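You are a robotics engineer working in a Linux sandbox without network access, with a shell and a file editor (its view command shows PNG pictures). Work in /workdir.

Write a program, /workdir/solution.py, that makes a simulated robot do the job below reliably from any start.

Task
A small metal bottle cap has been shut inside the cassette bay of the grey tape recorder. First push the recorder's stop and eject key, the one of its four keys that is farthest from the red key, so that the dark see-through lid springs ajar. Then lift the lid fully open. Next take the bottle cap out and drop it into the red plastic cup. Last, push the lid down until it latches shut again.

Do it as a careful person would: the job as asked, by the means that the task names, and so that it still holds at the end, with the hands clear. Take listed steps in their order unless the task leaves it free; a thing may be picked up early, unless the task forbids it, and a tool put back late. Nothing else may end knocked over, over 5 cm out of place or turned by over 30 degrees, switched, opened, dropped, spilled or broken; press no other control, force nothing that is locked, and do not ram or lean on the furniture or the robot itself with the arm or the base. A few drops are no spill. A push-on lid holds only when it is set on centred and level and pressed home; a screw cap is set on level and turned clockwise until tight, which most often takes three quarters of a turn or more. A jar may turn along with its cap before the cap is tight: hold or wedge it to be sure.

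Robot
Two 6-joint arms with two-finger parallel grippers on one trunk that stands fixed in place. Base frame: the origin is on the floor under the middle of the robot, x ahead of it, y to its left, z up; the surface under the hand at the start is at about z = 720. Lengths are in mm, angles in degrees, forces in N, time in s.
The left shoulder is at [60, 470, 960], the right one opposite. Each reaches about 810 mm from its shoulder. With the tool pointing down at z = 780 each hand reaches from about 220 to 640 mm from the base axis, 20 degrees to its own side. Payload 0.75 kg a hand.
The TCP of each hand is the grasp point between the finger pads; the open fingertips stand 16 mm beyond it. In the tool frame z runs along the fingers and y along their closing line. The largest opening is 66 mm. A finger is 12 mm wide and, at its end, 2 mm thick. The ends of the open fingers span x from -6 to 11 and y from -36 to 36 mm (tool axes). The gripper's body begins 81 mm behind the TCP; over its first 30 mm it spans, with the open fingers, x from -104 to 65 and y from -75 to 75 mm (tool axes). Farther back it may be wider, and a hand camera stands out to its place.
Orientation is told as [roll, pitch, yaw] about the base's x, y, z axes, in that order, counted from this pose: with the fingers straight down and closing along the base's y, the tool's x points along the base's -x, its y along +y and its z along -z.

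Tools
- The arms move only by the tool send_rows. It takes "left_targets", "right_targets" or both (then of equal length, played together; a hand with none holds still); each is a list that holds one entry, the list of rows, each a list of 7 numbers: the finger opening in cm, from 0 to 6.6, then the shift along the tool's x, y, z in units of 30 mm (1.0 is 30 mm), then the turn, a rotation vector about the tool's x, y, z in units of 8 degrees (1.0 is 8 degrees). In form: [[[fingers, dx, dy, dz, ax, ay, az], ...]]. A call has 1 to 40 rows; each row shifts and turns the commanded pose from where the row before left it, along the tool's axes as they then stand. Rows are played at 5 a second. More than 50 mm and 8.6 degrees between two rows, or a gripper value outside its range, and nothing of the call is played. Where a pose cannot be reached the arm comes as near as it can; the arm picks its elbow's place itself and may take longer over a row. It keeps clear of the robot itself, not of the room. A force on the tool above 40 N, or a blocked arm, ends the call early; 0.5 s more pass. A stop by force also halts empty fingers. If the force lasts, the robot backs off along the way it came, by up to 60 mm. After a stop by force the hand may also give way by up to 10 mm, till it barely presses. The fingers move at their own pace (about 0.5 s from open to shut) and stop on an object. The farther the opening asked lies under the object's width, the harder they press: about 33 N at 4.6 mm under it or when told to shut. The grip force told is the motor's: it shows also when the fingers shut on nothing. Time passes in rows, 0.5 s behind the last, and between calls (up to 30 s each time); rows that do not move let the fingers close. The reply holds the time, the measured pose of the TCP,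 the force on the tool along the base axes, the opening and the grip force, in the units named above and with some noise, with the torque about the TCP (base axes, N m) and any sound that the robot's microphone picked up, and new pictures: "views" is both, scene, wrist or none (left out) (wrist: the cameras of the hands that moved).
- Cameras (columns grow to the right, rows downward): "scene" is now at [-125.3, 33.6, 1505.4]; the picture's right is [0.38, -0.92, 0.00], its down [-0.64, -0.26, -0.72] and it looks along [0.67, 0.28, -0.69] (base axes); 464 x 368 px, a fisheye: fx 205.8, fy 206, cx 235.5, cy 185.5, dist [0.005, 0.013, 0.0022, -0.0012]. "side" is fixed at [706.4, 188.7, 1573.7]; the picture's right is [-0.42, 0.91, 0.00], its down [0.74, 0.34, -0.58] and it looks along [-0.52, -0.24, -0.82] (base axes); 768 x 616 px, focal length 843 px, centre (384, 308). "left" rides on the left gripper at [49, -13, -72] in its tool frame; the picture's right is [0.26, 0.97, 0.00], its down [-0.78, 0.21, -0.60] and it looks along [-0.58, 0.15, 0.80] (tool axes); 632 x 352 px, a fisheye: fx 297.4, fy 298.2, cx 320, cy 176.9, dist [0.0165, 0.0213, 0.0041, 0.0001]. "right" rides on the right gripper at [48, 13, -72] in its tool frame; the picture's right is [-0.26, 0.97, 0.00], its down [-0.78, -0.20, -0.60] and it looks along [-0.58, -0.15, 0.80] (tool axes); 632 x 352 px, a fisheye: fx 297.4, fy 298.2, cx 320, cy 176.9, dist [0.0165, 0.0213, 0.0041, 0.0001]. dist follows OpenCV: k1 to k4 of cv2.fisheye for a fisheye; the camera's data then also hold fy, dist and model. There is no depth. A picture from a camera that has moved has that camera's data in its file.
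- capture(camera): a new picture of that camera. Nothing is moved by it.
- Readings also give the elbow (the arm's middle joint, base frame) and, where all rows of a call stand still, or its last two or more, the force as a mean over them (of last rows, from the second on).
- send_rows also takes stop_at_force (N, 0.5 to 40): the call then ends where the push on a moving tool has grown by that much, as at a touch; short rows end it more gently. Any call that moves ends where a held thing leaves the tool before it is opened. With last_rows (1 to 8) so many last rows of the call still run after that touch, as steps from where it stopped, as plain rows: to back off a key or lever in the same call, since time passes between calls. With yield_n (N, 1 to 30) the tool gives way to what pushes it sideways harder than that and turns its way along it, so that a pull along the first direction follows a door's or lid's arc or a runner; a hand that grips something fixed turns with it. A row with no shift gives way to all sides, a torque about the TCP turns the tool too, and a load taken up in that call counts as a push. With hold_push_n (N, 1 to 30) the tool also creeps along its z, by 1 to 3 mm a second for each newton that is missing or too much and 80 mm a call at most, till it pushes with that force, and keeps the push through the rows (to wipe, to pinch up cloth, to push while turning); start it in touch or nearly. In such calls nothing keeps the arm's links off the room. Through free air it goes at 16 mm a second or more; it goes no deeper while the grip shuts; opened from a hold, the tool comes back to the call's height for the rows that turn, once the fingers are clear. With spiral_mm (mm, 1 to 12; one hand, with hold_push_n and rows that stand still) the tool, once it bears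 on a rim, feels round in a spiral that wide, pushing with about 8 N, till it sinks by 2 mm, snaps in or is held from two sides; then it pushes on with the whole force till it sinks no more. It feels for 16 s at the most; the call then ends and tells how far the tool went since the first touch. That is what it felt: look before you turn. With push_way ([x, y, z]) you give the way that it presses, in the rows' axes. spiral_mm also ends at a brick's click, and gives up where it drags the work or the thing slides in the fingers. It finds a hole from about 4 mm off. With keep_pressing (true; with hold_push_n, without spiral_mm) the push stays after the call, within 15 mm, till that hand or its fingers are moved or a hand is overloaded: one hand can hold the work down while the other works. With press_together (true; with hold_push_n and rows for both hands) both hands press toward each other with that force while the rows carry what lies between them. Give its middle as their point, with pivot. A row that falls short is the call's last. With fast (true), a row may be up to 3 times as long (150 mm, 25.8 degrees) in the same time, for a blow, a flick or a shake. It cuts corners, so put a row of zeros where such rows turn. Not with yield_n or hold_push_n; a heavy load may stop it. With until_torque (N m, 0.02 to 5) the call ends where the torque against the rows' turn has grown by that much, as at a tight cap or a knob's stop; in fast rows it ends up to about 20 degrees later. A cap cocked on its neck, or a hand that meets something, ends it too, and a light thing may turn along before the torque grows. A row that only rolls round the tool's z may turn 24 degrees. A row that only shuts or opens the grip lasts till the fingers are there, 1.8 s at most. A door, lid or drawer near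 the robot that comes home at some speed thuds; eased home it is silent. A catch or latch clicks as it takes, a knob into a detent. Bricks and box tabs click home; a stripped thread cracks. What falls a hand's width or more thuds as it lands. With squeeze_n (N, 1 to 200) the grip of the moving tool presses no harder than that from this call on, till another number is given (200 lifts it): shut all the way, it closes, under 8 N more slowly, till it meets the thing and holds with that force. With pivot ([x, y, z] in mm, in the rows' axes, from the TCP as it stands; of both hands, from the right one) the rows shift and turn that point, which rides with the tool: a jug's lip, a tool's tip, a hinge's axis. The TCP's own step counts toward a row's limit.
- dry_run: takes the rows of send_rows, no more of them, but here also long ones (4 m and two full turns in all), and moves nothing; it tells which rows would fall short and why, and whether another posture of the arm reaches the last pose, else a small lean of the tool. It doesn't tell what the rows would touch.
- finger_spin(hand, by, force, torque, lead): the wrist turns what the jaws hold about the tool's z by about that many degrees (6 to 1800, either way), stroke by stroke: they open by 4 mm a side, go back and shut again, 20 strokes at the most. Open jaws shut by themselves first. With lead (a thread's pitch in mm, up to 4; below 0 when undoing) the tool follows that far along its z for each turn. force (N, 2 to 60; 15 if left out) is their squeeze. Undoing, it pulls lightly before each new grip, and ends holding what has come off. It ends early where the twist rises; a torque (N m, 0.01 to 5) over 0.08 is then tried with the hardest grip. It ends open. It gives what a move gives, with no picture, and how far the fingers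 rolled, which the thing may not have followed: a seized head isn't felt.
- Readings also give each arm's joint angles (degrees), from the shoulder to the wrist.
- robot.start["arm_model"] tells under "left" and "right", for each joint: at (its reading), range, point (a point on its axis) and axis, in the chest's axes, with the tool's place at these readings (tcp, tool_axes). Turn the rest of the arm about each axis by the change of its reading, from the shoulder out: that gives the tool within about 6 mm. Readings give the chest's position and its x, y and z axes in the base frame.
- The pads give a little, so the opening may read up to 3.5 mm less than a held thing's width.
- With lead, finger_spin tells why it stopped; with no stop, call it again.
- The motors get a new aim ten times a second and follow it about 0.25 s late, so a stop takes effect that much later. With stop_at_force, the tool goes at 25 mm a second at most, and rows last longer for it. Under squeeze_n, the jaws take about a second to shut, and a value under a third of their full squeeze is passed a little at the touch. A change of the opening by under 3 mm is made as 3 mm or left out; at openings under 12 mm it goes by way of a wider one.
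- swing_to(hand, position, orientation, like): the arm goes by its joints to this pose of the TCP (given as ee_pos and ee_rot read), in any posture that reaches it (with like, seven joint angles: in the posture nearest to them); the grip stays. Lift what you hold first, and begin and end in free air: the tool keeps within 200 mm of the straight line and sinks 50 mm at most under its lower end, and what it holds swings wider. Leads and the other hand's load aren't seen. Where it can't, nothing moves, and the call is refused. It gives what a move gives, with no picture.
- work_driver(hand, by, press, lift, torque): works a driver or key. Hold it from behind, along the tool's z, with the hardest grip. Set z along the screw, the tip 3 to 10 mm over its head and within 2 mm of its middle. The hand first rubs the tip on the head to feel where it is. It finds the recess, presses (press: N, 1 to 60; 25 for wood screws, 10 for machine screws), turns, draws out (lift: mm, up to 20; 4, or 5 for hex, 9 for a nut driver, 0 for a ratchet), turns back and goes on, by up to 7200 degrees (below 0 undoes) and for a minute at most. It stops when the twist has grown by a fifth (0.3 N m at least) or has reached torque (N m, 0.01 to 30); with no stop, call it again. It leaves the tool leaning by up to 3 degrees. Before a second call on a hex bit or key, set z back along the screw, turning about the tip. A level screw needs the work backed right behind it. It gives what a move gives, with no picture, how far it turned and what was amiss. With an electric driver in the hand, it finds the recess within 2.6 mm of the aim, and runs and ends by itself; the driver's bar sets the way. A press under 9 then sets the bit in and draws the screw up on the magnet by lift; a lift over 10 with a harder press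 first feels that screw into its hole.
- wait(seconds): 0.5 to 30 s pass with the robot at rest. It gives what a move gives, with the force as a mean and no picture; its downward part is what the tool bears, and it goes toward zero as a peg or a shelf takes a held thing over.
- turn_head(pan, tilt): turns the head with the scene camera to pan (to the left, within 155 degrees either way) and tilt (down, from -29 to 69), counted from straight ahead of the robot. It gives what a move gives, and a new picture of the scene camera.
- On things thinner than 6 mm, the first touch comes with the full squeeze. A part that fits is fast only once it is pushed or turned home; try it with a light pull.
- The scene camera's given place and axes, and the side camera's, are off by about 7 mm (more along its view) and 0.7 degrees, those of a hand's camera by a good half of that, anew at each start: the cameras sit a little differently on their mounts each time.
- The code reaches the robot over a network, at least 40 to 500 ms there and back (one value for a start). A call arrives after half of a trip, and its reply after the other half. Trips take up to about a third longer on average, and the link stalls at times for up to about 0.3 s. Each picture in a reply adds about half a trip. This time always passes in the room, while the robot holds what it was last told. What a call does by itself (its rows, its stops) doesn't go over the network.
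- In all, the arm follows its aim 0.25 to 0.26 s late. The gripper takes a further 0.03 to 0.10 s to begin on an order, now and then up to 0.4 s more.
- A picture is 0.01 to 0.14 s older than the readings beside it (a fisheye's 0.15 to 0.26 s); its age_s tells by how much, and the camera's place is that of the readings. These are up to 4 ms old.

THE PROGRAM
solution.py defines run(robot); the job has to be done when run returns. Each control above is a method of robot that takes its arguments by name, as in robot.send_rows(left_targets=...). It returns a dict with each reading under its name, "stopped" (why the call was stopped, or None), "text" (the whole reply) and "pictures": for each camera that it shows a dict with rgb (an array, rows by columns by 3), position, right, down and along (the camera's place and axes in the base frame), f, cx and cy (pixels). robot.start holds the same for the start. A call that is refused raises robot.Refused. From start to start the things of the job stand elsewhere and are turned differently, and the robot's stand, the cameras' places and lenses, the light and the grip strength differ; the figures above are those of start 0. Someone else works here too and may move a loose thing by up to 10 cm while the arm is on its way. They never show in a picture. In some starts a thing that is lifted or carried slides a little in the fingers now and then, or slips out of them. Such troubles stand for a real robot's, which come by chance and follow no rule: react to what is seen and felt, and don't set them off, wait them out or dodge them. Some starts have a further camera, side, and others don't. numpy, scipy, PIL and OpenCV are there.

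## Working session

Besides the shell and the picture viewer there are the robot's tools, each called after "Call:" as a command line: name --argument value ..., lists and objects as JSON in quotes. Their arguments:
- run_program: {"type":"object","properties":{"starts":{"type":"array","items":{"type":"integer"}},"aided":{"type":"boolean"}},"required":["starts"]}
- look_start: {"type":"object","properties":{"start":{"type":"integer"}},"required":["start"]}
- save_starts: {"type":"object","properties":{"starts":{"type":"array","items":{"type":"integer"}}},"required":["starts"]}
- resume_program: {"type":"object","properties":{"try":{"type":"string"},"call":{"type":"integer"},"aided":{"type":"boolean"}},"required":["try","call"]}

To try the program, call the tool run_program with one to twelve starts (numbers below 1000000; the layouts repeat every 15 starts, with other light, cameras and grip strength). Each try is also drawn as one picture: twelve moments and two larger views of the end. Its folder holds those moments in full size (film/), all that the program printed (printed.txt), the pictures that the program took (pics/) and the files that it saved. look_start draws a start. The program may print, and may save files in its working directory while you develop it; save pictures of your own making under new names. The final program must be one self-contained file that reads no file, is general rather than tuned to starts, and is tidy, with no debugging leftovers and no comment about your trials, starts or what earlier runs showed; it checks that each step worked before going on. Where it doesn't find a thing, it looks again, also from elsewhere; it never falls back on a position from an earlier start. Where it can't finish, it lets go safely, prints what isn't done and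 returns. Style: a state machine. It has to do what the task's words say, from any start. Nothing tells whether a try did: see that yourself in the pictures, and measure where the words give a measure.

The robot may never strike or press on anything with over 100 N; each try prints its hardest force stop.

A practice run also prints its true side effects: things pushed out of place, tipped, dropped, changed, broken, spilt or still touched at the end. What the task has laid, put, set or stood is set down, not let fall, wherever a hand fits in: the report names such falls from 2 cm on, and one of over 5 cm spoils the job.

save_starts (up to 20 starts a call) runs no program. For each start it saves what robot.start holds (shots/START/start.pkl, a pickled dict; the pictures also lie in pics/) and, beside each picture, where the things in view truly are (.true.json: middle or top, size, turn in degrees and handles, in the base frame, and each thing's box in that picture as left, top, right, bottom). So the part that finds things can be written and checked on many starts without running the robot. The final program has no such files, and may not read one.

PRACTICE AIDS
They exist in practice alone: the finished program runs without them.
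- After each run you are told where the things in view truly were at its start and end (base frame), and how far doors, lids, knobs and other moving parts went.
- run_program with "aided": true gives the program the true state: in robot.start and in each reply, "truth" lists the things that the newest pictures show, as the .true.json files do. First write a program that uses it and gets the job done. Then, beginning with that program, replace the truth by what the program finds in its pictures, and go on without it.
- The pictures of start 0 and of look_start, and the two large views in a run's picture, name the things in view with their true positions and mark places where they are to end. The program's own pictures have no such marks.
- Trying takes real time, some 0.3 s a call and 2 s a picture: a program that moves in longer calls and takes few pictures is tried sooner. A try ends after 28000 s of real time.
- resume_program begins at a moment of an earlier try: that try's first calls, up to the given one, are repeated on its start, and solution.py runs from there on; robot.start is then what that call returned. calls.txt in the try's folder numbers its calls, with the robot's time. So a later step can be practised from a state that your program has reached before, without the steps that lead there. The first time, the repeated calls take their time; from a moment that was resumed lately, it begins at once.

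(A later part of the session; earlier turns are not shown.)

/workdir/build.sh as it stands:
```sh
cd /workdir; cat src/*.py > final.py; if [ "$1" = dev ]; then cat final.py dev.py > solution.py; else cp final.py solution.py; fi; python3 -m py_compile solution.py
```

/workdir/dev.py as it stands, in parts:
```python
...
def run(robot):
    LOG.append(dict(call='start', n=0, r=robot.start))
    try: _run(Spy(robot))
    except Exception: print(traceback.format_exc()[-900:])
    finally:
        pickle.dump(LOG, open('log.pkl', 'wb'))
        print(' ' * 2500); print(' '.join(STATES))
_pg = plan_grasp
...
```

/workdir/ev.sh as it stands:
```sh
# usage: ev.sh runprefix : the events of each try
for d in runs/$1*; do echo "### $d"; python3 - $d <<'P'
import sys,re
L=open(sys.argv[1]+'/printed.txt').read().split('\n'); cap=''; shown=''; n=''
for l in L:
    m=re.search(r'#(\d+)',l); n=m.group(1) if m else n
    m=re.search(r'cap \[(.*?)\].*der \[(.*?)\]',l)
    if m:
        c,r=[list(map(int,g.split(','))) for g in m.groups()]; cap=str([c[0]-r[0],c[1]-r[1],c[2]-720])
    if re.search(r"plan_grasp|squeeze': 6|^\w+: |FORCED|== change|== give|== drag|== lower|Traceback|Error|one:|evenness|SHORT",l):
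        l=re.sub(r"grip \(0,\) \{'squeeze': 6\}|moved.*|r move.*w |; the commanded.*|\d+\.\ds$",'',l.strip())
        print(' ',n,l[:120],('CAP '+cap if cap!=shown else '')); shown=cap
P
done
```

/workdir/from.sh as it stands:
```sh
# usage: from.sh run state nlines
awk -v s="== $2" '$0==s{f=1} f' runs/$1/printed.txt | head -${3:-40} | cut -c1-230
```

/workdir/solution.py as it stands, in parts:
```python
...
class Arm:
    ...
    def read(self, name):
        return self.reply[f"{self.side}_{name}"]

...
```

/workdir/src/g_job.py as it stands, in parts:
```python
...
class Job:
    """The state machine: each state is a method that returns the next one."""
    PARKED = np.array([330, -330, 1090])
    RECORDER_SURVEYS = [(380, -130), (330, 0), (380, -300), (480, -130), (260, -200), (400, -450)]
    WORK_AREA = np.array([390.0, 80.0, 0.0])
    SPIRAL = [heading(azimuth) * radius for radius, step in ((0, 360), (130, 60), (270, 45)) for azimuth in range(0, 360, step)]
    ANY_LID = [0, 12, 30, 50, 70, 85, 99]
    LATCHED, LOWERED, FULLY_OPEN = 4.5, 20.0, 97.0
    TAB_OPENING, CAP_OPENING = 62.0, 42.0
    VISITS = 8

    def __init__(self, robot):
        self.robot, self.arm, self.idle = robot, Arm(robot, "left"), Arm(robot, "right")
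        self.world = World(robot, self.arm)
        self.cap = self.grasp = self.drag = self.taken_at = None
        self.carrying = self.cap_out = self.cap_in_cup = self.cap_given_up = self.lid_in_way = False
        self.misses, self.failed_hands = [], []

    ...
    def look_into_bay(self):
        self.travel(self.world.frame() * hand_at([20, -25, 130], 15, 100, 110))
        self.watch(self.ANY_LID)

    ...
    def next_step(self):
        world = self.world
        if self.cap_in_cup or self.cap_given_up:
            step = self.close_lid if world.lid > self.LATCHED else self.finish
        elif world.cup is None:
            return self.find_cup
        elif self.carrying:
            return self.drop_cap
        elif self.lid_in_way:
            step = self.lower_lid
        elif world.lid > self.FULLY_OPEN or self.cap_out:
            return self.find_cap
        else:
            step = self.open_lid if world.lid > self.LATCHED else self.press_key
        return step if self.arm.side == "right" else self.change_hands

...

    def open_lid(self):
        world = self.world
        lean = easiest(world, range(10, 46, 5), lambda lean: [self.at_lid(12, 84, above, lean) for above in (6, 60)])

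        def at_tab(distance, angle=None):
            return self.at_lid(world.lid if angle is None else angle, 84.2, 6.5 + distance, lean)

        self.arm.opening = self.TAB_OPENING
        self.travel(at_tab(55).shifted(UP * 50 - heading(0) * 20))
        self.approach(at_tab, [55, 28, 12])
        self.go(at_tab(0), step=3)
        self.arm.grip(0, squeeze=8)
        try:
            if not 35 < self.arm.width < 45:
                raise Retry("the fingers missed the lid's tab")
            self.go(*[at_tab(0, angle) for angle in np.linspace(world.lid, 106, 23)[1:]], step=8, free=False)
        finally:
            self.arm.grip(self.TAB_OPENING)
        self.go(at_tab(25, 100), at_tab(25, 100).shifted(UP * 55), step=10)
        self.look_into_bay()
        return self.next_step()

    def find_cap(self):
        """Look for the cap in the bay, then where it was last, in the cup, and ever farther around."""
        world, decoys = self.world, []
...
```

Call:
run_program --starts '[1,4,5,11,12]' --aided true

```text
start 1: the program ran to its end; ended at 196 s after 82 calls; force stops 0; side effects: none; picture: runs/020_start1/film.png
truly, at the start (base frame, mm): tape stop and eject button middle [582.0, -129.0, 777.0], slid to -0.0 (shut 0.0, open 4.0); cassette lid middle [516.0, -180.0, 775.0], turned to -0.0 degrees (shut 0.0, open 100.0); plastic cup middle [321.0, 56.0, 770.0], turned -172.0 degrees; lid middle [370.0, 170.0, 930.0], turned 90.0 degrees; water bottle middle [370.0, 170.0, 826.0], turned 90.0 degrees; recorder plug middle [360.0, -60.0, 754.0], turned 90.0 degrees; tape recorder middle [490.0, -180.0, 746.0], turned 90.0 degrees; headphones middle [516.0, -435.0, 758.0], turned -90.0 degrees; tape record button middle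 [582.0, -231.0, 777.0], slid to -0.0 (shut 0.0, open 4.0); tape play button middle [582.0, -197.0, 777.0], slid to -0.0 (shut 0.0, open 4.0); recorder cord middle [476.0, -48.0, 733.0]; tape rewind button middle [582.0, -163.0, 777.0], slid to -0.0 (shut 0.0, open 4.0); flight case plug middle [360.0, -550.0, 754.0], turned 90.0 degrees
truly, at the end (base frame, mm): tape stop and eject button middle [580.0, -129.0, 777.0], slid to -0.0 (shut 0.0, open 4.0); cassette lid middle [515.0, -180.0, 775.0], turned to -0.0 degrees (shut 0.0, open 100.0); plastic cup middle [321.0, 56.0, 770.0], turned -172.0 degrees; tape rewind button middle [580.0, -163.0, 777.0], slid to -0.0 (shut 0.0, open 4.0); tape play button middle [580.0, -197.0, 777.0], slid to -0.0 (shut 0.0, open 4.0); tape record button middle [580.0, -231.0, 777.0], slid to -0.0 (shut 0.0, open 4.0); tape recorder middle [488.0, -180.0, 746.0], turned 90.0 degrees; lid middle [370.0, 170.0, 930.0], turned 90.0 degrees; recorder plug middle [360.0, -60.0, 754.0], turned 90.0 degrees; recorder cord middle [475.0, -47.0, 733.0]; headphones middle [516.0, -435.0, 758.0], turned -90.0 degrees; water bottle middle [370.0, 170.0, 826.0], turned 90.0 degrees; cassette middle [740.0, -160.0, 725.0], turned 81.0 degrees; cassette middle [715.0, -300.0, 725.0], turned 107.0 degrees; record cleaning mat middle [650.0, 85.0, 721.0], turned 90.0 degrees; sponge middle [730.0, -450.0, 736.0]
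truly, parts that move: tape stop and eject button slides from 0 (shut) to 4 (open) mm: -0 at the start, -0 to 3.9 on the way, -0 at the end; cassette lid turns from 0 (shut) to 100 (open) degrees: -0 at the start, -0 to 100 on the way, -0 at the end; tape record button slides from 0 (shut) to 4 (open) mm: -0 at the start, -0 to -0 on the way, -0 at the end; tape play button slides from 0 (shut) to 4 (open) mm: -0 at the start, -0 to -0 on the way, -0 at the end; tape rewind button slides from 0 (shut) to 4 (open) mm: -0 at the start, -0 to -0 on the way, -0 at the end
                                                                                                                                                                                                                                                                                                                                                                                                                                                                                                                                                                                                                                                                                                                                                                                                                                                                                                                                                                                                                                                                                                                                                                                                                                                                                                                                                                                                                                                                                                                                                                                                                                                                                                                                                                                                                                                                                                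                                                                                                                                                                                                                                                                                                                                                                                                                                                                                                                                                     
change_hands find_recorder find_cup press_key open_lid back_off find_recorder find_cap plan_pick take_cap drop_cap check_cup close_lid finish

start 4: the program ran to its end; ended at 180 s after 72 calls; force stops 0; side effects: none; picture: runs/020_start4/film.png
truly, at the start (base frame, mm): tape stop and eject button middle [532.0, -79.0, 777.0], slid to -0.0 (shut 0.0, open 4.0); cassette lid middle [466.0, -130.0, 775.0], turned to -0.0 degrees (shut 0.0, open 100.0); plastic cup middle [377.0, 128.0, 770.0], turned 108.0 degrees; lid middle [320.0, 220.0, 930.0], turned 90.0 degrees; water bottle middle [320.0, 220.0, 826.0], turned 90.0 degrees; recorder plug middle [310.0, -10.0, 754.0], turned 90.0 degrees; recorder cord middle [426.0, 2.0, 733.0]; tape record button middle [532.0, -181.0, 777.0], slid to -0.0 (shut 0.0, open 4.0); headphones middle [466.0, -385.0, 758.0], turned -90.0 degrees; tape recorder middle [440.0, -130.0, 746.0], turned 90.0 degrees; tape play button middle [532.0, -147.0, 777.0], slid to -0.0 (shut 0.0, open 4.0); tape rewind button middle [532.0, -113.0, 777.0], slid to -0.0 (shut 0.0, open 4.0); record cleaning mat middle [600.0, 135.0, 721.0], turned 90.0 degrees; flight case plug middle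 [310.0, -500.0, 754.0], turned 90.0 degrees
truly, at the end (base frame, mm): tape stop and eject button middle [532.0, -79.0, 777.0], slid to -0.0 (shut 0.0, open 4.0); cassette lid middle [466.0, -130.0, 775.0], turned to -0.0 degrees (shut 0.0, open 100.0); plastic cup middle [377.0, 128.0, 770.0], turned 108.0 degrees; lid middle [320.0, 220.0, 930.0], turned 90.0 degrees; tape rewind button middle [532.0, -113.0, 777.0], slid to -0.0 (shut 0.0, open 4.0); tape play button middle [532.0, -147.0, 777.0], slid to -0.0 (shut 0.0, open 4.0); tape record button middle [532.0, -181.0, 777.0], slid to -0.0 (shut 0.0, open 4.0); tape recorder middle [440.0, -130.0, 746.0], turned 90.0 degrees; recorder plug middle [310.0, -10.0, 754.0], turned 90.0 degrees; recorder cord middle [425.0, 2.0, 733.0]; water bottle middle [320.0, 220.0, 826.0], turned 90.0 degrees; headphones middle [466.0, -385.0, 758.0], turned -90.0 degrees; cassette middle [690.0, -110.0, 725.0], turned 81.0 degrees; cassette middle [665.0, -250.0, 725.0], turned 107.0 degrees; record cleaning mat middle [600.0, 135.0, 721.0], turned 90.0 degrees; sponge middle [680.0, -400.0, 736.0]
truly, parts that move: tape stop and eject button slides from 0 (shut) to 4 (open) mm: -0 at the start, -0 to 4 on the way, -0 at the end; cassette lid turns from 0 (shut) to 100 (open) degrees: -0 at the start, -0 to 100 on the way, -0 at the end; tape record button slides from 0 (shut) to 4 (open) mm: -0 at the start, -0 to -0 on the way, -0 at the end; tape play button slides from 0 (shut) to 4 (open) mm: -0 at the start, -0 to -0 on the way, -0 at the end; tape rewind button slides from 0 (shut) to 4 (open) mm: -0 at the start, -0 to -0 on the way, -0 at the end
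                                                                                                                                                                                                                                                                                                                                                                                                                                                                                                                                                                                                                                                                                                                                                                                                                                                                                                                                                                                                                                                                                                                                                                                                                                                                                                                                                                                                                                                                                                                                                                                                                                                                                                                                                                                                                                                                                                                                                                                                                                                                                                                                                                                                                                                                                                                                                                                                                                                                            
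change_hands find_recorder find_cup press_key open_lid find_cap plan_pick take_cap drop_cap check_cup close_lid finish

start 5: the program ran to its end; ended at 171 s after 72 calls; force stops 0; side effects: none; picture: runs/020_start5/film.png
truly, at the start (base frame, mm): tape stop and eject button middle [582.0, -79.0, 777.0], slid to -0.0 (shut 0.0, open 4.0); cassette lid middle [516.0, -130.0, 775.0], turned to -0.0 degrees (shut 0.0, open 100.0); plastic cup middle [348.0, 132.0, 770.0], turned 79.0 degrees; lid middle [370.0, 220.0, 930.0], turned 90.0 degrees; recorder plug middle [360.0, -10.0, 754.0], turned 90.0 degrees; water bottle middle [370.0, 220.0, 826.0], turned 90.0 degrees; recorder cord middle [476.0, 3.0, 733.0]; tape recorder middle [490.0, -130.0, 746.0], turned 90.0 degrees; tape rewind button middle [582.0, -113.0, 777.0], slid to -0.0 (shut 0.0, open 4.0); tape play button middle [582.0, -147.0, 777.0], slid to -0.0 (shut 0.0, open 4.0); tape record button middle [582.0, -181.0, 777.0], slid to -0.0 (shut 0.0, open 4.0); record cleaning mat middle [650.0, 135.0, 721.0], turned 90.0 degrees; headphones middle [516.0, -385.0, 758.0], turned -90.0 degrees
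truly, at the end (base frame, mm): tape stop and eject button middle [582.0, -79.0, 777.0], slid to -0.0 (shut 0.0, open 4.0); cassette lid middle [516.0, -130.0, 775.0], turned to -0.0 degrees (shut 0.0, open 100.0); plastic cup middle [348.0, 132.0, 770.0], turned 79.0 degrees; lid middle [370.0, 220.0, 930.0], turned 90.0 degrees; tape rewind button middle [582.0, -113.0, 777.0], slid to -0.0 (shut 0.0, open 4.0); tape play button middle [582.0, -147.0, 777.0], slid to -0.0 (shut 0.0, open 4.0); tape record button middle [582.0, -181.0, 777.0], slid to -0.0 (shut 0.0, open 4.0); tape recorder middle [490.0, -130.0, 746.0], turned 90.0 degrees; recorder plug middle [360.0, -10.0, 754.0], turned 90.0 degrees; recorder cord middle [476.0, 3.0, 733.0]; water bottle middle [370.0, 220.0, 826.0], turned 90.0 degrees; headphones middle [516.0, -385.0, 758.0], turned -90.0 degrees; cassette middle [740.0, -110.0, 725.0], turned 81.0 degrees; cassette middle [715.0, -250.0, 725.0], turned 107.0 degrees; record cleaning mat middle [650.0, 135.0, 721.0], turned 90.0 degrees; sponge middle [730.0, -400.0, 736.0]
truly, parts that move: tape stop and eject button slides from 0 (shut) to 4 (open) mm: -0 at the start, -0 to 3.8 on the way, -0 at the end; cassette lid turns from 0 (shut) to 100 (open) degrees: -0 at the start, -0 to 100 on the way, -0 at the end; tape rewind button slides from 0 (shut) to 4 (open) mm: -0 at the start, -0 to -0 on the way, -0 at the end; tape play button slides from 0 (shut) to 4 (open) mm: -0 at the start, -0 to -0 on the way, -0 at the end; tape record button slides from 0 (shut) to 4 (open) mm: -0 at the start, -0 to -0 on the way, -0 at the end
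                                                                                                                                                                                                                                                                                                                                                                                                                                                                                                                                                                                                                                                                                                                                                                                                                                                                                                                                                                                                                                                                                                                                                                                                                                                                                                                                                                                                                                                                                                                                                                                                                                                                                                                                                                                                                                                                                                                                                                                                                                                                                                                                                                                                                                                                                                                                                                                                                                                                            
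change_hands find_recorder find_cup press_key open_lid find_cap plan_pick take_cap drop_cap check_cup close_lid finish

start 11: the program ran to its end; ended at 238 s after 101 calls; force stops 0; side effects: none; picture: runs/020_start11/film.png
truly, at the start (base frame, mm): tape stop and eject button middle [532.0, -129.0, 777.0], slid to -0.0 (shut 0.0, open 4.0); cassette lid middle [466.0, -180.0, 775.0], turned to -0.0 degrees (shut 0.0, open 100.0); plastic cup middle [397.0, 71.0, 770.0], turned -7.0 degrees; lid middle [320.0, 170.0, 930.0], turned 90.0 degrees; water bottle middle [320.0, 170.0, 826.0], turned 90.0 degrees; recorder plug middle [310.0, -60.0, 754.0], turned 90.0 degrees; recorder cord middle [426.0, -48.0, 733.0]; tape recorder middle [440.0, -180.0, 746.0], turned 90.0 degrees; headphones middle [466.0, -435.0, 758.0], turned -90.0 degrees; tape rewind button middle [532.0, -163.0, 777.0], slid to -0.0 (shut 0.0, open 4.0); tape record button middle [532.0, -231.0, 777.0], slid to -0.0 (shut 0.0, open 4.0); tape play button middle [532.0, -197.0, 777.0], slid to -0.0 (shut 0.0, open 4.0); record cleaning mat middle [600.0, 85.0, 721.0], turned 90.0 degrees; flight case plug middle [310.0, -550.0, 754.0], turned 90.0 degrees
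truly, at the end (base frame, mm): tape stop and eject button middle [532.0, -129.0, 777.0], slid to -0.0 (shut 0.0, open 4.0); cassette lid middle [466.0, -180.0, 775.0], turned to -0.0 degrees (shut 0.0, open 100.0); plastic cup middle [397.0, 69.0, 770.0], turned -7.0 degrees; tape rewind button middle [532.0, -163.0, 777.0], slid to -0.0 (shut 0.0, open 4.0); tape play button middle [532.0, -197.0, 777.0], slid to -0.0 (shut 0.0, open 4.0); tape record button middle [532.0, -231.0, 777.0], slid to -0.0 (shut 0.0, open 4.0); tape recorder middle [440.0, -180.0, 746.0], turned 90.0 degrees; lid middle [320.0, 170.0, 930.0], turned 90.0 degrees; recorder plug middle [310.0, -60.0, 754.0], turned 90.0 degrees; recorder cord middle [426.0, -48.0, 733.0]; headphones middle [466.0, -435.0, 758.0], turned -90.0 degrees; water bottle middle [320.0, 170.0, 826.0], turned 90.0 degrees; cassette middle [690.0, -160.0, 725.0], turned 81.0 degrees; cassette middle [665.0, -300.0, 725.0], turned 107.0 degrees; record cleaning mat middle [600.0, 85.0, 721.0], turned 90.0 degrees; sponge middle [680.0, -450.0, 736.0]
truly, parts that move: tape stop and eject button slides from 0 (shut) to 4 (open) mm: -0 at the start, -0 to 4 on the way, -0 at the end; cassette lid turns from 0 (shut) to 100 (open) degrees: -0 at the start, -0 to 100 on the way, -0 at the end; tape rewind button slides from 0 (shut) to 4 (open) mm: -0 at the start, -0 to -0 on the way, -0 at the end; tape record button slides from 0 (shut) to 4 (open) mm: -0 at the start, -0 to -0 on the way, -0 at the end; tape play button slides from 0 (shut) to 4 (open) mm: -0 at the start, -0 to -0 on the way, -0 at the end
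                                                                                                                                                                                                                                                                                                                                                                                                                                                                                                                                                                                                                                                                                                                                                                                                                                                                                                                                                                                                                                                                                                                                                                                                                                                                                                                                                                                                                                                                                                                                                                                                                                                                                                                                                                                                                                                                                                                                                                                                                                                                                                                                                                                                                                                                                                                                                                                                                         
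change_hands find_recorder find_cup press_key open_lid find_cap plan_pick take_cap back_off find_recorder find_cap plan_pick take_cap drop_cap check_cup close_lid finish

start 12: the program ran to its end; ended at 192 s after 75 calls; force stops 0; side effects: none; picture: runs/020_start12/film.png
truly, at the start (base frame, mm): tape stop and eject button middle [582.0, -129.0, 777.0], slid to -0.0 (shut 0.0, open 4.0); cassette lid middle [516.0, -180.0, 775.0], turned to -0.0 degrees (shut 0.0, open 100.0); plastic cup middle [421.0, 73.0, 770.0], turned -133.0 degrees; lid middle [370.0, 170.0, 930.0], turned 90.0 degrees; water bottle middle [370.0, 170.0, 826.0], turned 90.0 degrees; recorder plug middle [360.0, -60.0, 754.0], turned 90.0 degrees; recorder cord middle [476.0, -48.0, 733.0]; headphones middle [516.0, -435.0, 758.0], turned -90.0 degrees; tape recorder middle [490.0, -180.0, 746.0], turned 90.0 degrees; tape rewind button middle [582.0, -163.0, 777.0], slid to -0.0 (shut 0.0, open 4.0); tape record button middle [582.0, -231.0, 777.0], slid to -0.0 (shut 0.0, open 4.0); flight case plug middle [360.0, -550.0, 754.0], turned 90.0 degrees; tape play button middle [582.0, -197.0, 777.0], slid to -0.0 (shut 0.0, open 4.0); record cleaning mat middle [650.0, 85.0, 721.0], turned 90.0 degrees
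truly, at the end (base frame, mm): tape stop and eject button middle [582.0, -129.0, 777.0], slid to -0.0 (shut 0.0, open 4.0); cassette lid middle [516.0, -180.0, 775.0], turned to -0.0 degrees (shut 0.0, open 100.0); plastic cup middle [421.0, 72.0, 770.0], turned -133.0 degrees; tape rewind button middle [582.0, -163.0, 777.0], slid to -0.0 (shut 0.0, open 4.0); tape play button middle [582.0, -197.0, 777.0], slid to -0.0 (shut 0.0, open 4.0); tape record button middle [582.0, -231.0, 777.0], slid to -0.0 (shut 0.0, open 4.0); tape recorder middle [490.0, -180.0, 746.0], turned 90.0 degrees; lid middle [370.0, 170.0, 930.0], turned 90.0 degrees; recorder plug middle [360.0, -60.0, 754.0], turned 90.0 degrees; recorder cord middle [476.0, -48.0, 733.0]; headphones middle [516.0, -435.0, 758.0], turned -90.0 degrees; water bottle middle [370.0, 170.0, 826.0], turned 90.0 degrees; cassette middle [740.0, -160.0, 725.0], turned 81.0 degrees; cassette middle [715.0, -300.0, 725.0], turned 107.0 degrees; record cleaning mat middle [650.0, 85.0, 721.0], turned 90.0 degrees; sponge middle [730.0, -450.0, 736.0]
truly, parts that move: tape stop and eject button slides from 0 (shut) to 4 (open) mm: -0 at the start, -0 to 4 on the way, -0 at the end; cassette lid turns from 0 (shut) to 100 (open) degrees: -0 at the start, -0 to 98.3 on the way, -0 at the end; tape rewind button slides from 0 (shut) to 4 (open) mm: -0 at the start, -0 to -0 on the way, -0 at the end; tape record button slides from 0 (shut) to 4 (open) mm: -0 at the start, -0 to -0 on the way, -0 at the end; tape play button slides from 0 (shut) to 4 (open) mm: -0 at the start, -0 to -0 on the way, -0 at the end
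                                                                                                                                                                                                                                                                                                                                                                                                                                                                                                                                                                                                                                                                                                                                                                                                                                                                                                                                                                                                                                                                                                                                                                                                                                                                                                                                                                                                                                                                                                                                                                                                                                                                                                                                                                                                                                                                                                                                                                                                                                                                                                                                                                                                                                                                                                                                                                                                                                                                            
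change_hands find_recorder find_cup press_key open_lid find_cap plan_pick take_cap drop_cap check_cup close_lid finish
```

```bash
cd /workdir && sh ev.sh 020; sh from.sh 020_start1 open_lid 18 | grep -v fit; sh from.sh 020_start12 open_lid 16| grep -v fit; sh from.sh 020_start12 drop_cap 16| grep -v fit;  sh from.sh 020_start11 drop_cap 16| grep -v fit
```

```text
### runs/020_start1
   == change_hands 
  33 #33 t79 the measured one SHORT 
  34 open_lid: a move was stopped 
  43 plan_grasp r [ 17.6  -1.2 -18. ] lid 101 (25, 135, 0.9)  CAP [18, 0, 37]
  61 #61  w 29.1 F 5.3  
  72 cup evenness -0.09 [332.5  35.4 720.8] CAP [-160, 234, 7]
  82 Done: the cap is in the cup and the lid is latched. 
### runs/020_start11
   == change_hands 
  39 plan_grasp r [ 17.7  -0.4 -18. ] lid 101 (25, 135, 1.3)  CAP [18, 0, 37]
  57 #57  w 29.4 F 3.6  
  59 #59 t129 the measured one SHORT 
  59 take_cap: the cap has left the fingers 
  68 plan_grasp r [ 16.6  -2.6 -18. ] lid 101 (25, 135, 1.1)  CAP [17, -2, 37]
  81 #81  w 28.3 F 5.9  
  92 cup evenness -0.28 [403.9  54.8 719.3] CAP [-46, 255, 7]
  101 Done: the cap is in the cup and the lid is latched. 
### runs/020_start12
   == change_hands 
  39 plan_grasp r [ 17.7   0.2 -18. ] lid 99 (25, 140, 0.5)  CAP [18, 0, 37]
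  55 #55  w 29.1 F 6.5  
  66 cup evenness -0.24 [426.2  76.  718.6] CAP [-66, 248, 7]
  75 Done: the cap is in the cup and the lid is latched. 
### runs/020_start4
   == change_hands 
  39 plan_grasp r [ 17.4  -0.  -18. ] lid 101 (25, 135, 1.2)  CAP [18, 0, 37]
  52 #52  w 29.3 F 5.9  
  63 cup evenness -0.12 [387.2 124.3 717.9] CAP [-57, 259, 7]
  72 Done: the cap is in the cup and the lid is latched. 
### runs/020_start5
   == change_hands 
  39 plan_grasp r [ 17.6   0.7 -18. ] lid 101 (30, 130, 1.2)  CAP [18, 0, 37]
  52 #52  w 29.1 F 6.1  
  63 cup evenness -0.05 [353.5 140.  717.5] CAP [-148, 257, 7]
  72 Done: the cap is in the cup and the lid is latched. 
== open_lid
  #24 t57 r move [ 524.1 -185.2  914.2] err [-0.9  0.8 -1.3] w 61.4   
  #25 t59 r move [ 544.1 -185.2  864.2] err [0.2 0.2 0.1] w 61.4   
  #26 look  LID 12.2 cup [321, 56, 770] der [490, -180, 746]
  #27 t62 r move [ 548.4 -186.8  837.8] err [-0.   0.2 -0.8] w 61.4   
  #28 look  LID 12.2 cup [321, 56, 770] der [490, -180, 746]
  #29 t65 r move [ 551.5 -187.4  821.9] err [ 0.3  0.8 -0.3] w 61.4   
  #30 look  LID 12.2 cup [321, 56, 770] der [490, -180, 746]
  #31 t68 r move [ 553.6 -187.5  810.2] err [ 0.1  0.3 -0.1] w 61.4   
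  #32 grip (0,) {'squeeze': 8} w 40.0 F 6.9 moved [1.8 0.2 0. ] 
  #33 t79 r move [ 432.9 -188.   861.4] err [-0.8 -1.9 -1. ] w 10.5  stopped in row 23 (right hand): the held thing left the tool; the commanded pose is now the measured one SHORT
  #34 grip (62.0,) {} w 62.0 F 0.0 moved [0.  0.1 0. ] 
open_lid: a move was stopped
== back_off
  #35 grip (62.0,) {} w 62.0 F 0.0 moved [0. 0. 0.] 
== open_lid
  #24 t61 r move [ 523.  -174.6  915.1] err [ 0.2  0.7 -0.5] w 62.4   
  #25 t64 r move [ 543.  -174.6  865.1] err [-0.6 -1.4  0.9] w 62.4   
  #26 look  LID 12.2 cup [421, 73, 770] der [490, -180, 746]
  #27 t67 r move [ 547.2 -175.2  839.5] err [-0.5 -0.7 -0.9] w 62.4   
  #28 look  LID 12.2 cup [421, 73, 770] der [490, -180, 746]
  #29 t71 r move [ 550.2 -175.5  823.7] err [0.5 1.2 0.1] w 62.4   
  #30 look  LID 12.2 cup [421, 73, 770] der [490, -180, 746]
  #31 t74 r move [ 552.2 -175.6  812.2] err [-0.4 -0.8 -1.3] w 62.4   
  #32 grip (0,) {'squeeze': 8} w 40.0 F 8.7 moved [-0.5  1.3 -0.9] 
  #33 t83 r move [ 431.7 -176.9  862.7] err [-0.2  1.5 -2.2] w 40.0   
  #34 grip (62.0,) {} w 62.1 F 0.1 moved [-0.1 -0.2  0.1] 
  #35 t88 r move [ 415.9 -177.1  916.6] err [-0.9  0.7 -1.8] w 62.1   
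== drop_cap
  plan_release [421.2  82.1 718.6] [365.6 177.  718.6] lean 30 turned 78 0.2s
  #58 t145 r move [410.2  74.1 903. ] err [-1.1  0.5 -1.8] w 29.1   
  #59 look  LID 98.3 cap [423, 67, 885] cup [421, 73, 770] der [490, -180, 746]
  #60 t147 r move [408.9  80.7 868.1] err [-0.2  0.5  1.4] w 29.1   
  #61 look  LID 98.3 cap [423, 74, 853] cup [421, 73, 770] der [490, -180, 746]
  #62 t150 r move [409.6  79.3 848.1] err [ 0.9 -0.9 -0.7] w 29.1   
  #63 grip (50,) {} w 49.9 F 0.0 moved [ 0.2 -0.5 -1.1] thud
  #64 t154 r move [409.6  79.3 903.1] err [-1.6 -0.3  0.9] w 65.9   
== check_cup
  plan_view [420.5  87.2 718.6] (250, 55) lean 40 turned -99 eye [  0.   0. 250.] 1.0s
  #65 t162 r move [467.4  85.2 900.9] err [ 1.5 -0.9 -1.8] w 65.9   
  #66 look  LID 98.3 cap [424, 68, 727] cup [421, 72, 770] der [490, -180, 746]
  cup evenness -0.24 [426.2  76.  718.6]
== close_lid
== drop_cap
  plan_release [383.8  68.2 720.4] [302.4 163.1 720.4] lean 30 turned 102 0.2s
  #84 t193 r move [371.4  65.5 909.2] err [ 0.4  1.1 -2.6] w 28.2   
  #85 look  LID 100.0 cap [382, 70, 896] cup [397, 71, 770] der [440, -180, 746]
  #86 t196 r move [391.7  62.8 873.1] err [-2.1 -0.5  0.8] w 28.2   
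  #87 look  LID 100.0 cap [400, 66, 864] cup [397, 71, 770] der [440, -180, 746]
  #88 t197 r move [392.6  62.3 853.1] err [ 0.8 -0.8 -2.3] w 28.2   
  #89 grip (50,) {} w 50.2 F 0.0 moved [ 0.  -0.2 -0.1] 
  #90 t202 r move [392.6  62.3 908.1] err [-0.3 -0.8  1.1] w 66.0   
== check_cup
  plan_view [405.   64.9 719.3] (250, 55) lean 20 turned 158 eye [  0.   0. 250.] 0.7s
  #91 t205 r move [366.6  76.8 885.2] err [-0.  -0.2 -0.1] w 66.0   
  #92 look  LID 100.0 cap [394, 75, 727] cup [397, 69, 770] der [440, -180, 746]
  cup evenness -0.28 [403.9  54.8 719.3]
== close_lid
```

View /workdir/runs/020_start12/film.png

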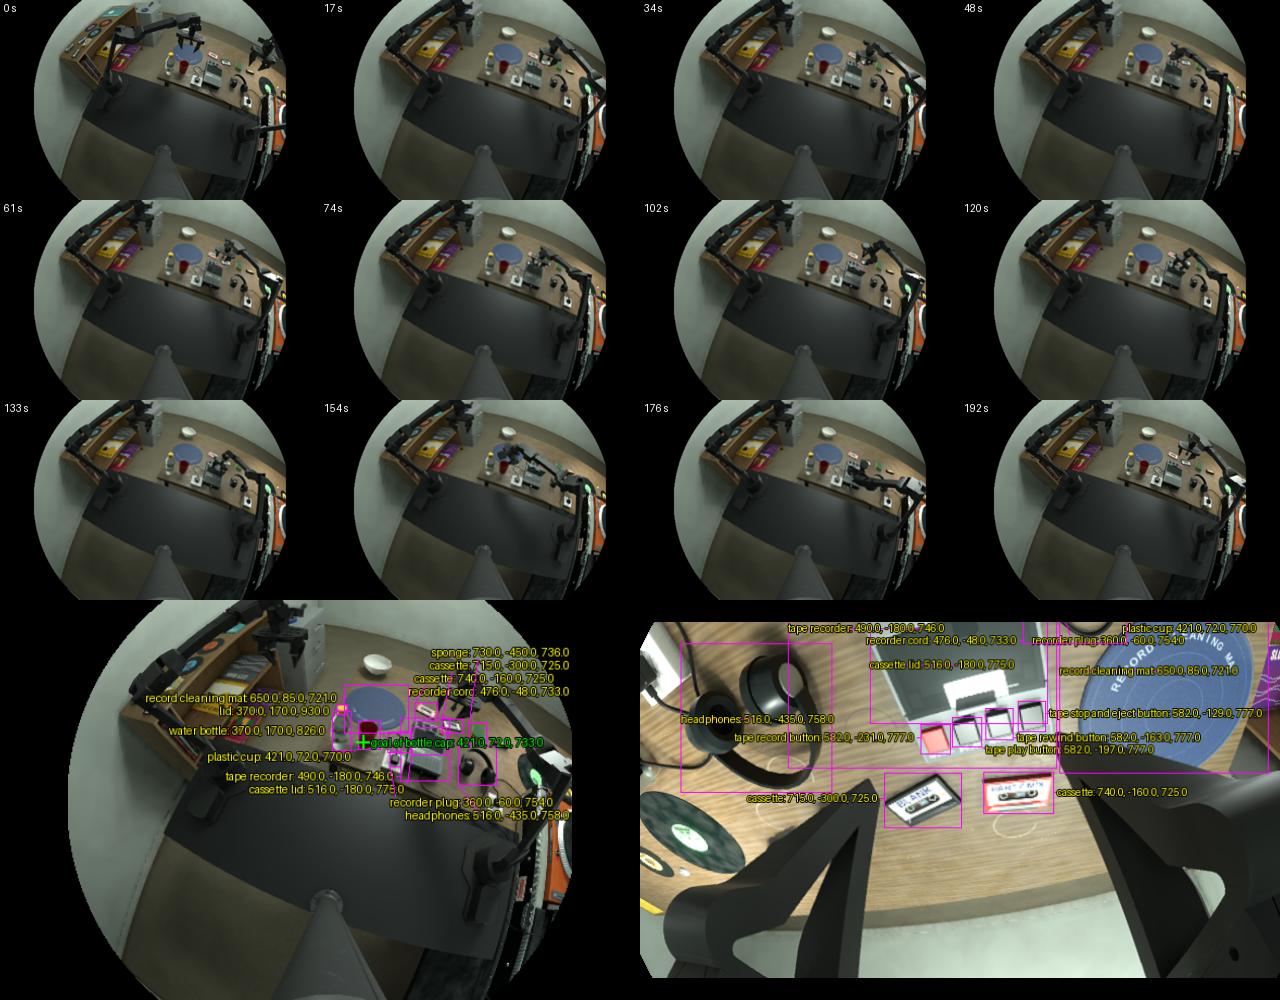

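```bash
cd /workdir && python3 - <<'E'
p='src/g_job.py'; s=open(p).read()
s=s.replace("LATCHED, LOWERED, FULLY_OPEN = 4.5, 20.0, 97.0","LATCHED, LOWERED, NEARLY_OPEN, FULLY_OPEN = 4.5, 20.0, 94.0, 99.8")
s=s.replace("self.carrying = self.cap_out = self.cap_in_cup = self.cap_given_up = self.lid_in_way = False","self.lid_opened = self.lid_in_way = False\n        self.carrying = self.cap_out = self.cap_in_cup = self.cap_given_up = False")
s=s.replace("elif world.lid > self.FULLY_OPEN or self.cap_out:","elif self.cap_out or (self.lid_opened and world.lid > self.NEARLY_OPEN):")
s=s.replace("np.linspace(world.lid, 106, 23)[1:]], step=8","np.arange(104, world.lid, -4)[::-1]], step=8")
s=s.replace('''    def open_lid(self):
        world = self.world
''','''    def open_lid(self):
        """Pull the lid up by its tab; a pull that begins near the lid's stop is sure to reach it."""
        world, began_near_stop = self.world, self.world.lid > self.NEARLY_OPEN
''')
s=s.replace('''        self.look_into_bay()
        return self.next_step()

    def find_cap''','''        self.look_into_bay()
        self.lid_opened = began_near_stop or world.lid > self.FULLY_OPEN
        return self.next_step()

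    def find_cap''')
open(p,'w').write(s)
E
sed -i "s/print(' ' \* 2500)/print('\\\\n' * 40)/" dev.py; grep -n "\* 40" dev.py; sh build.sh dev; sed 's/NDROPS/3/' exp3.py >> solution.py
```

```text
54:        print('\n' * 40); print(' '.join(STATES))
```

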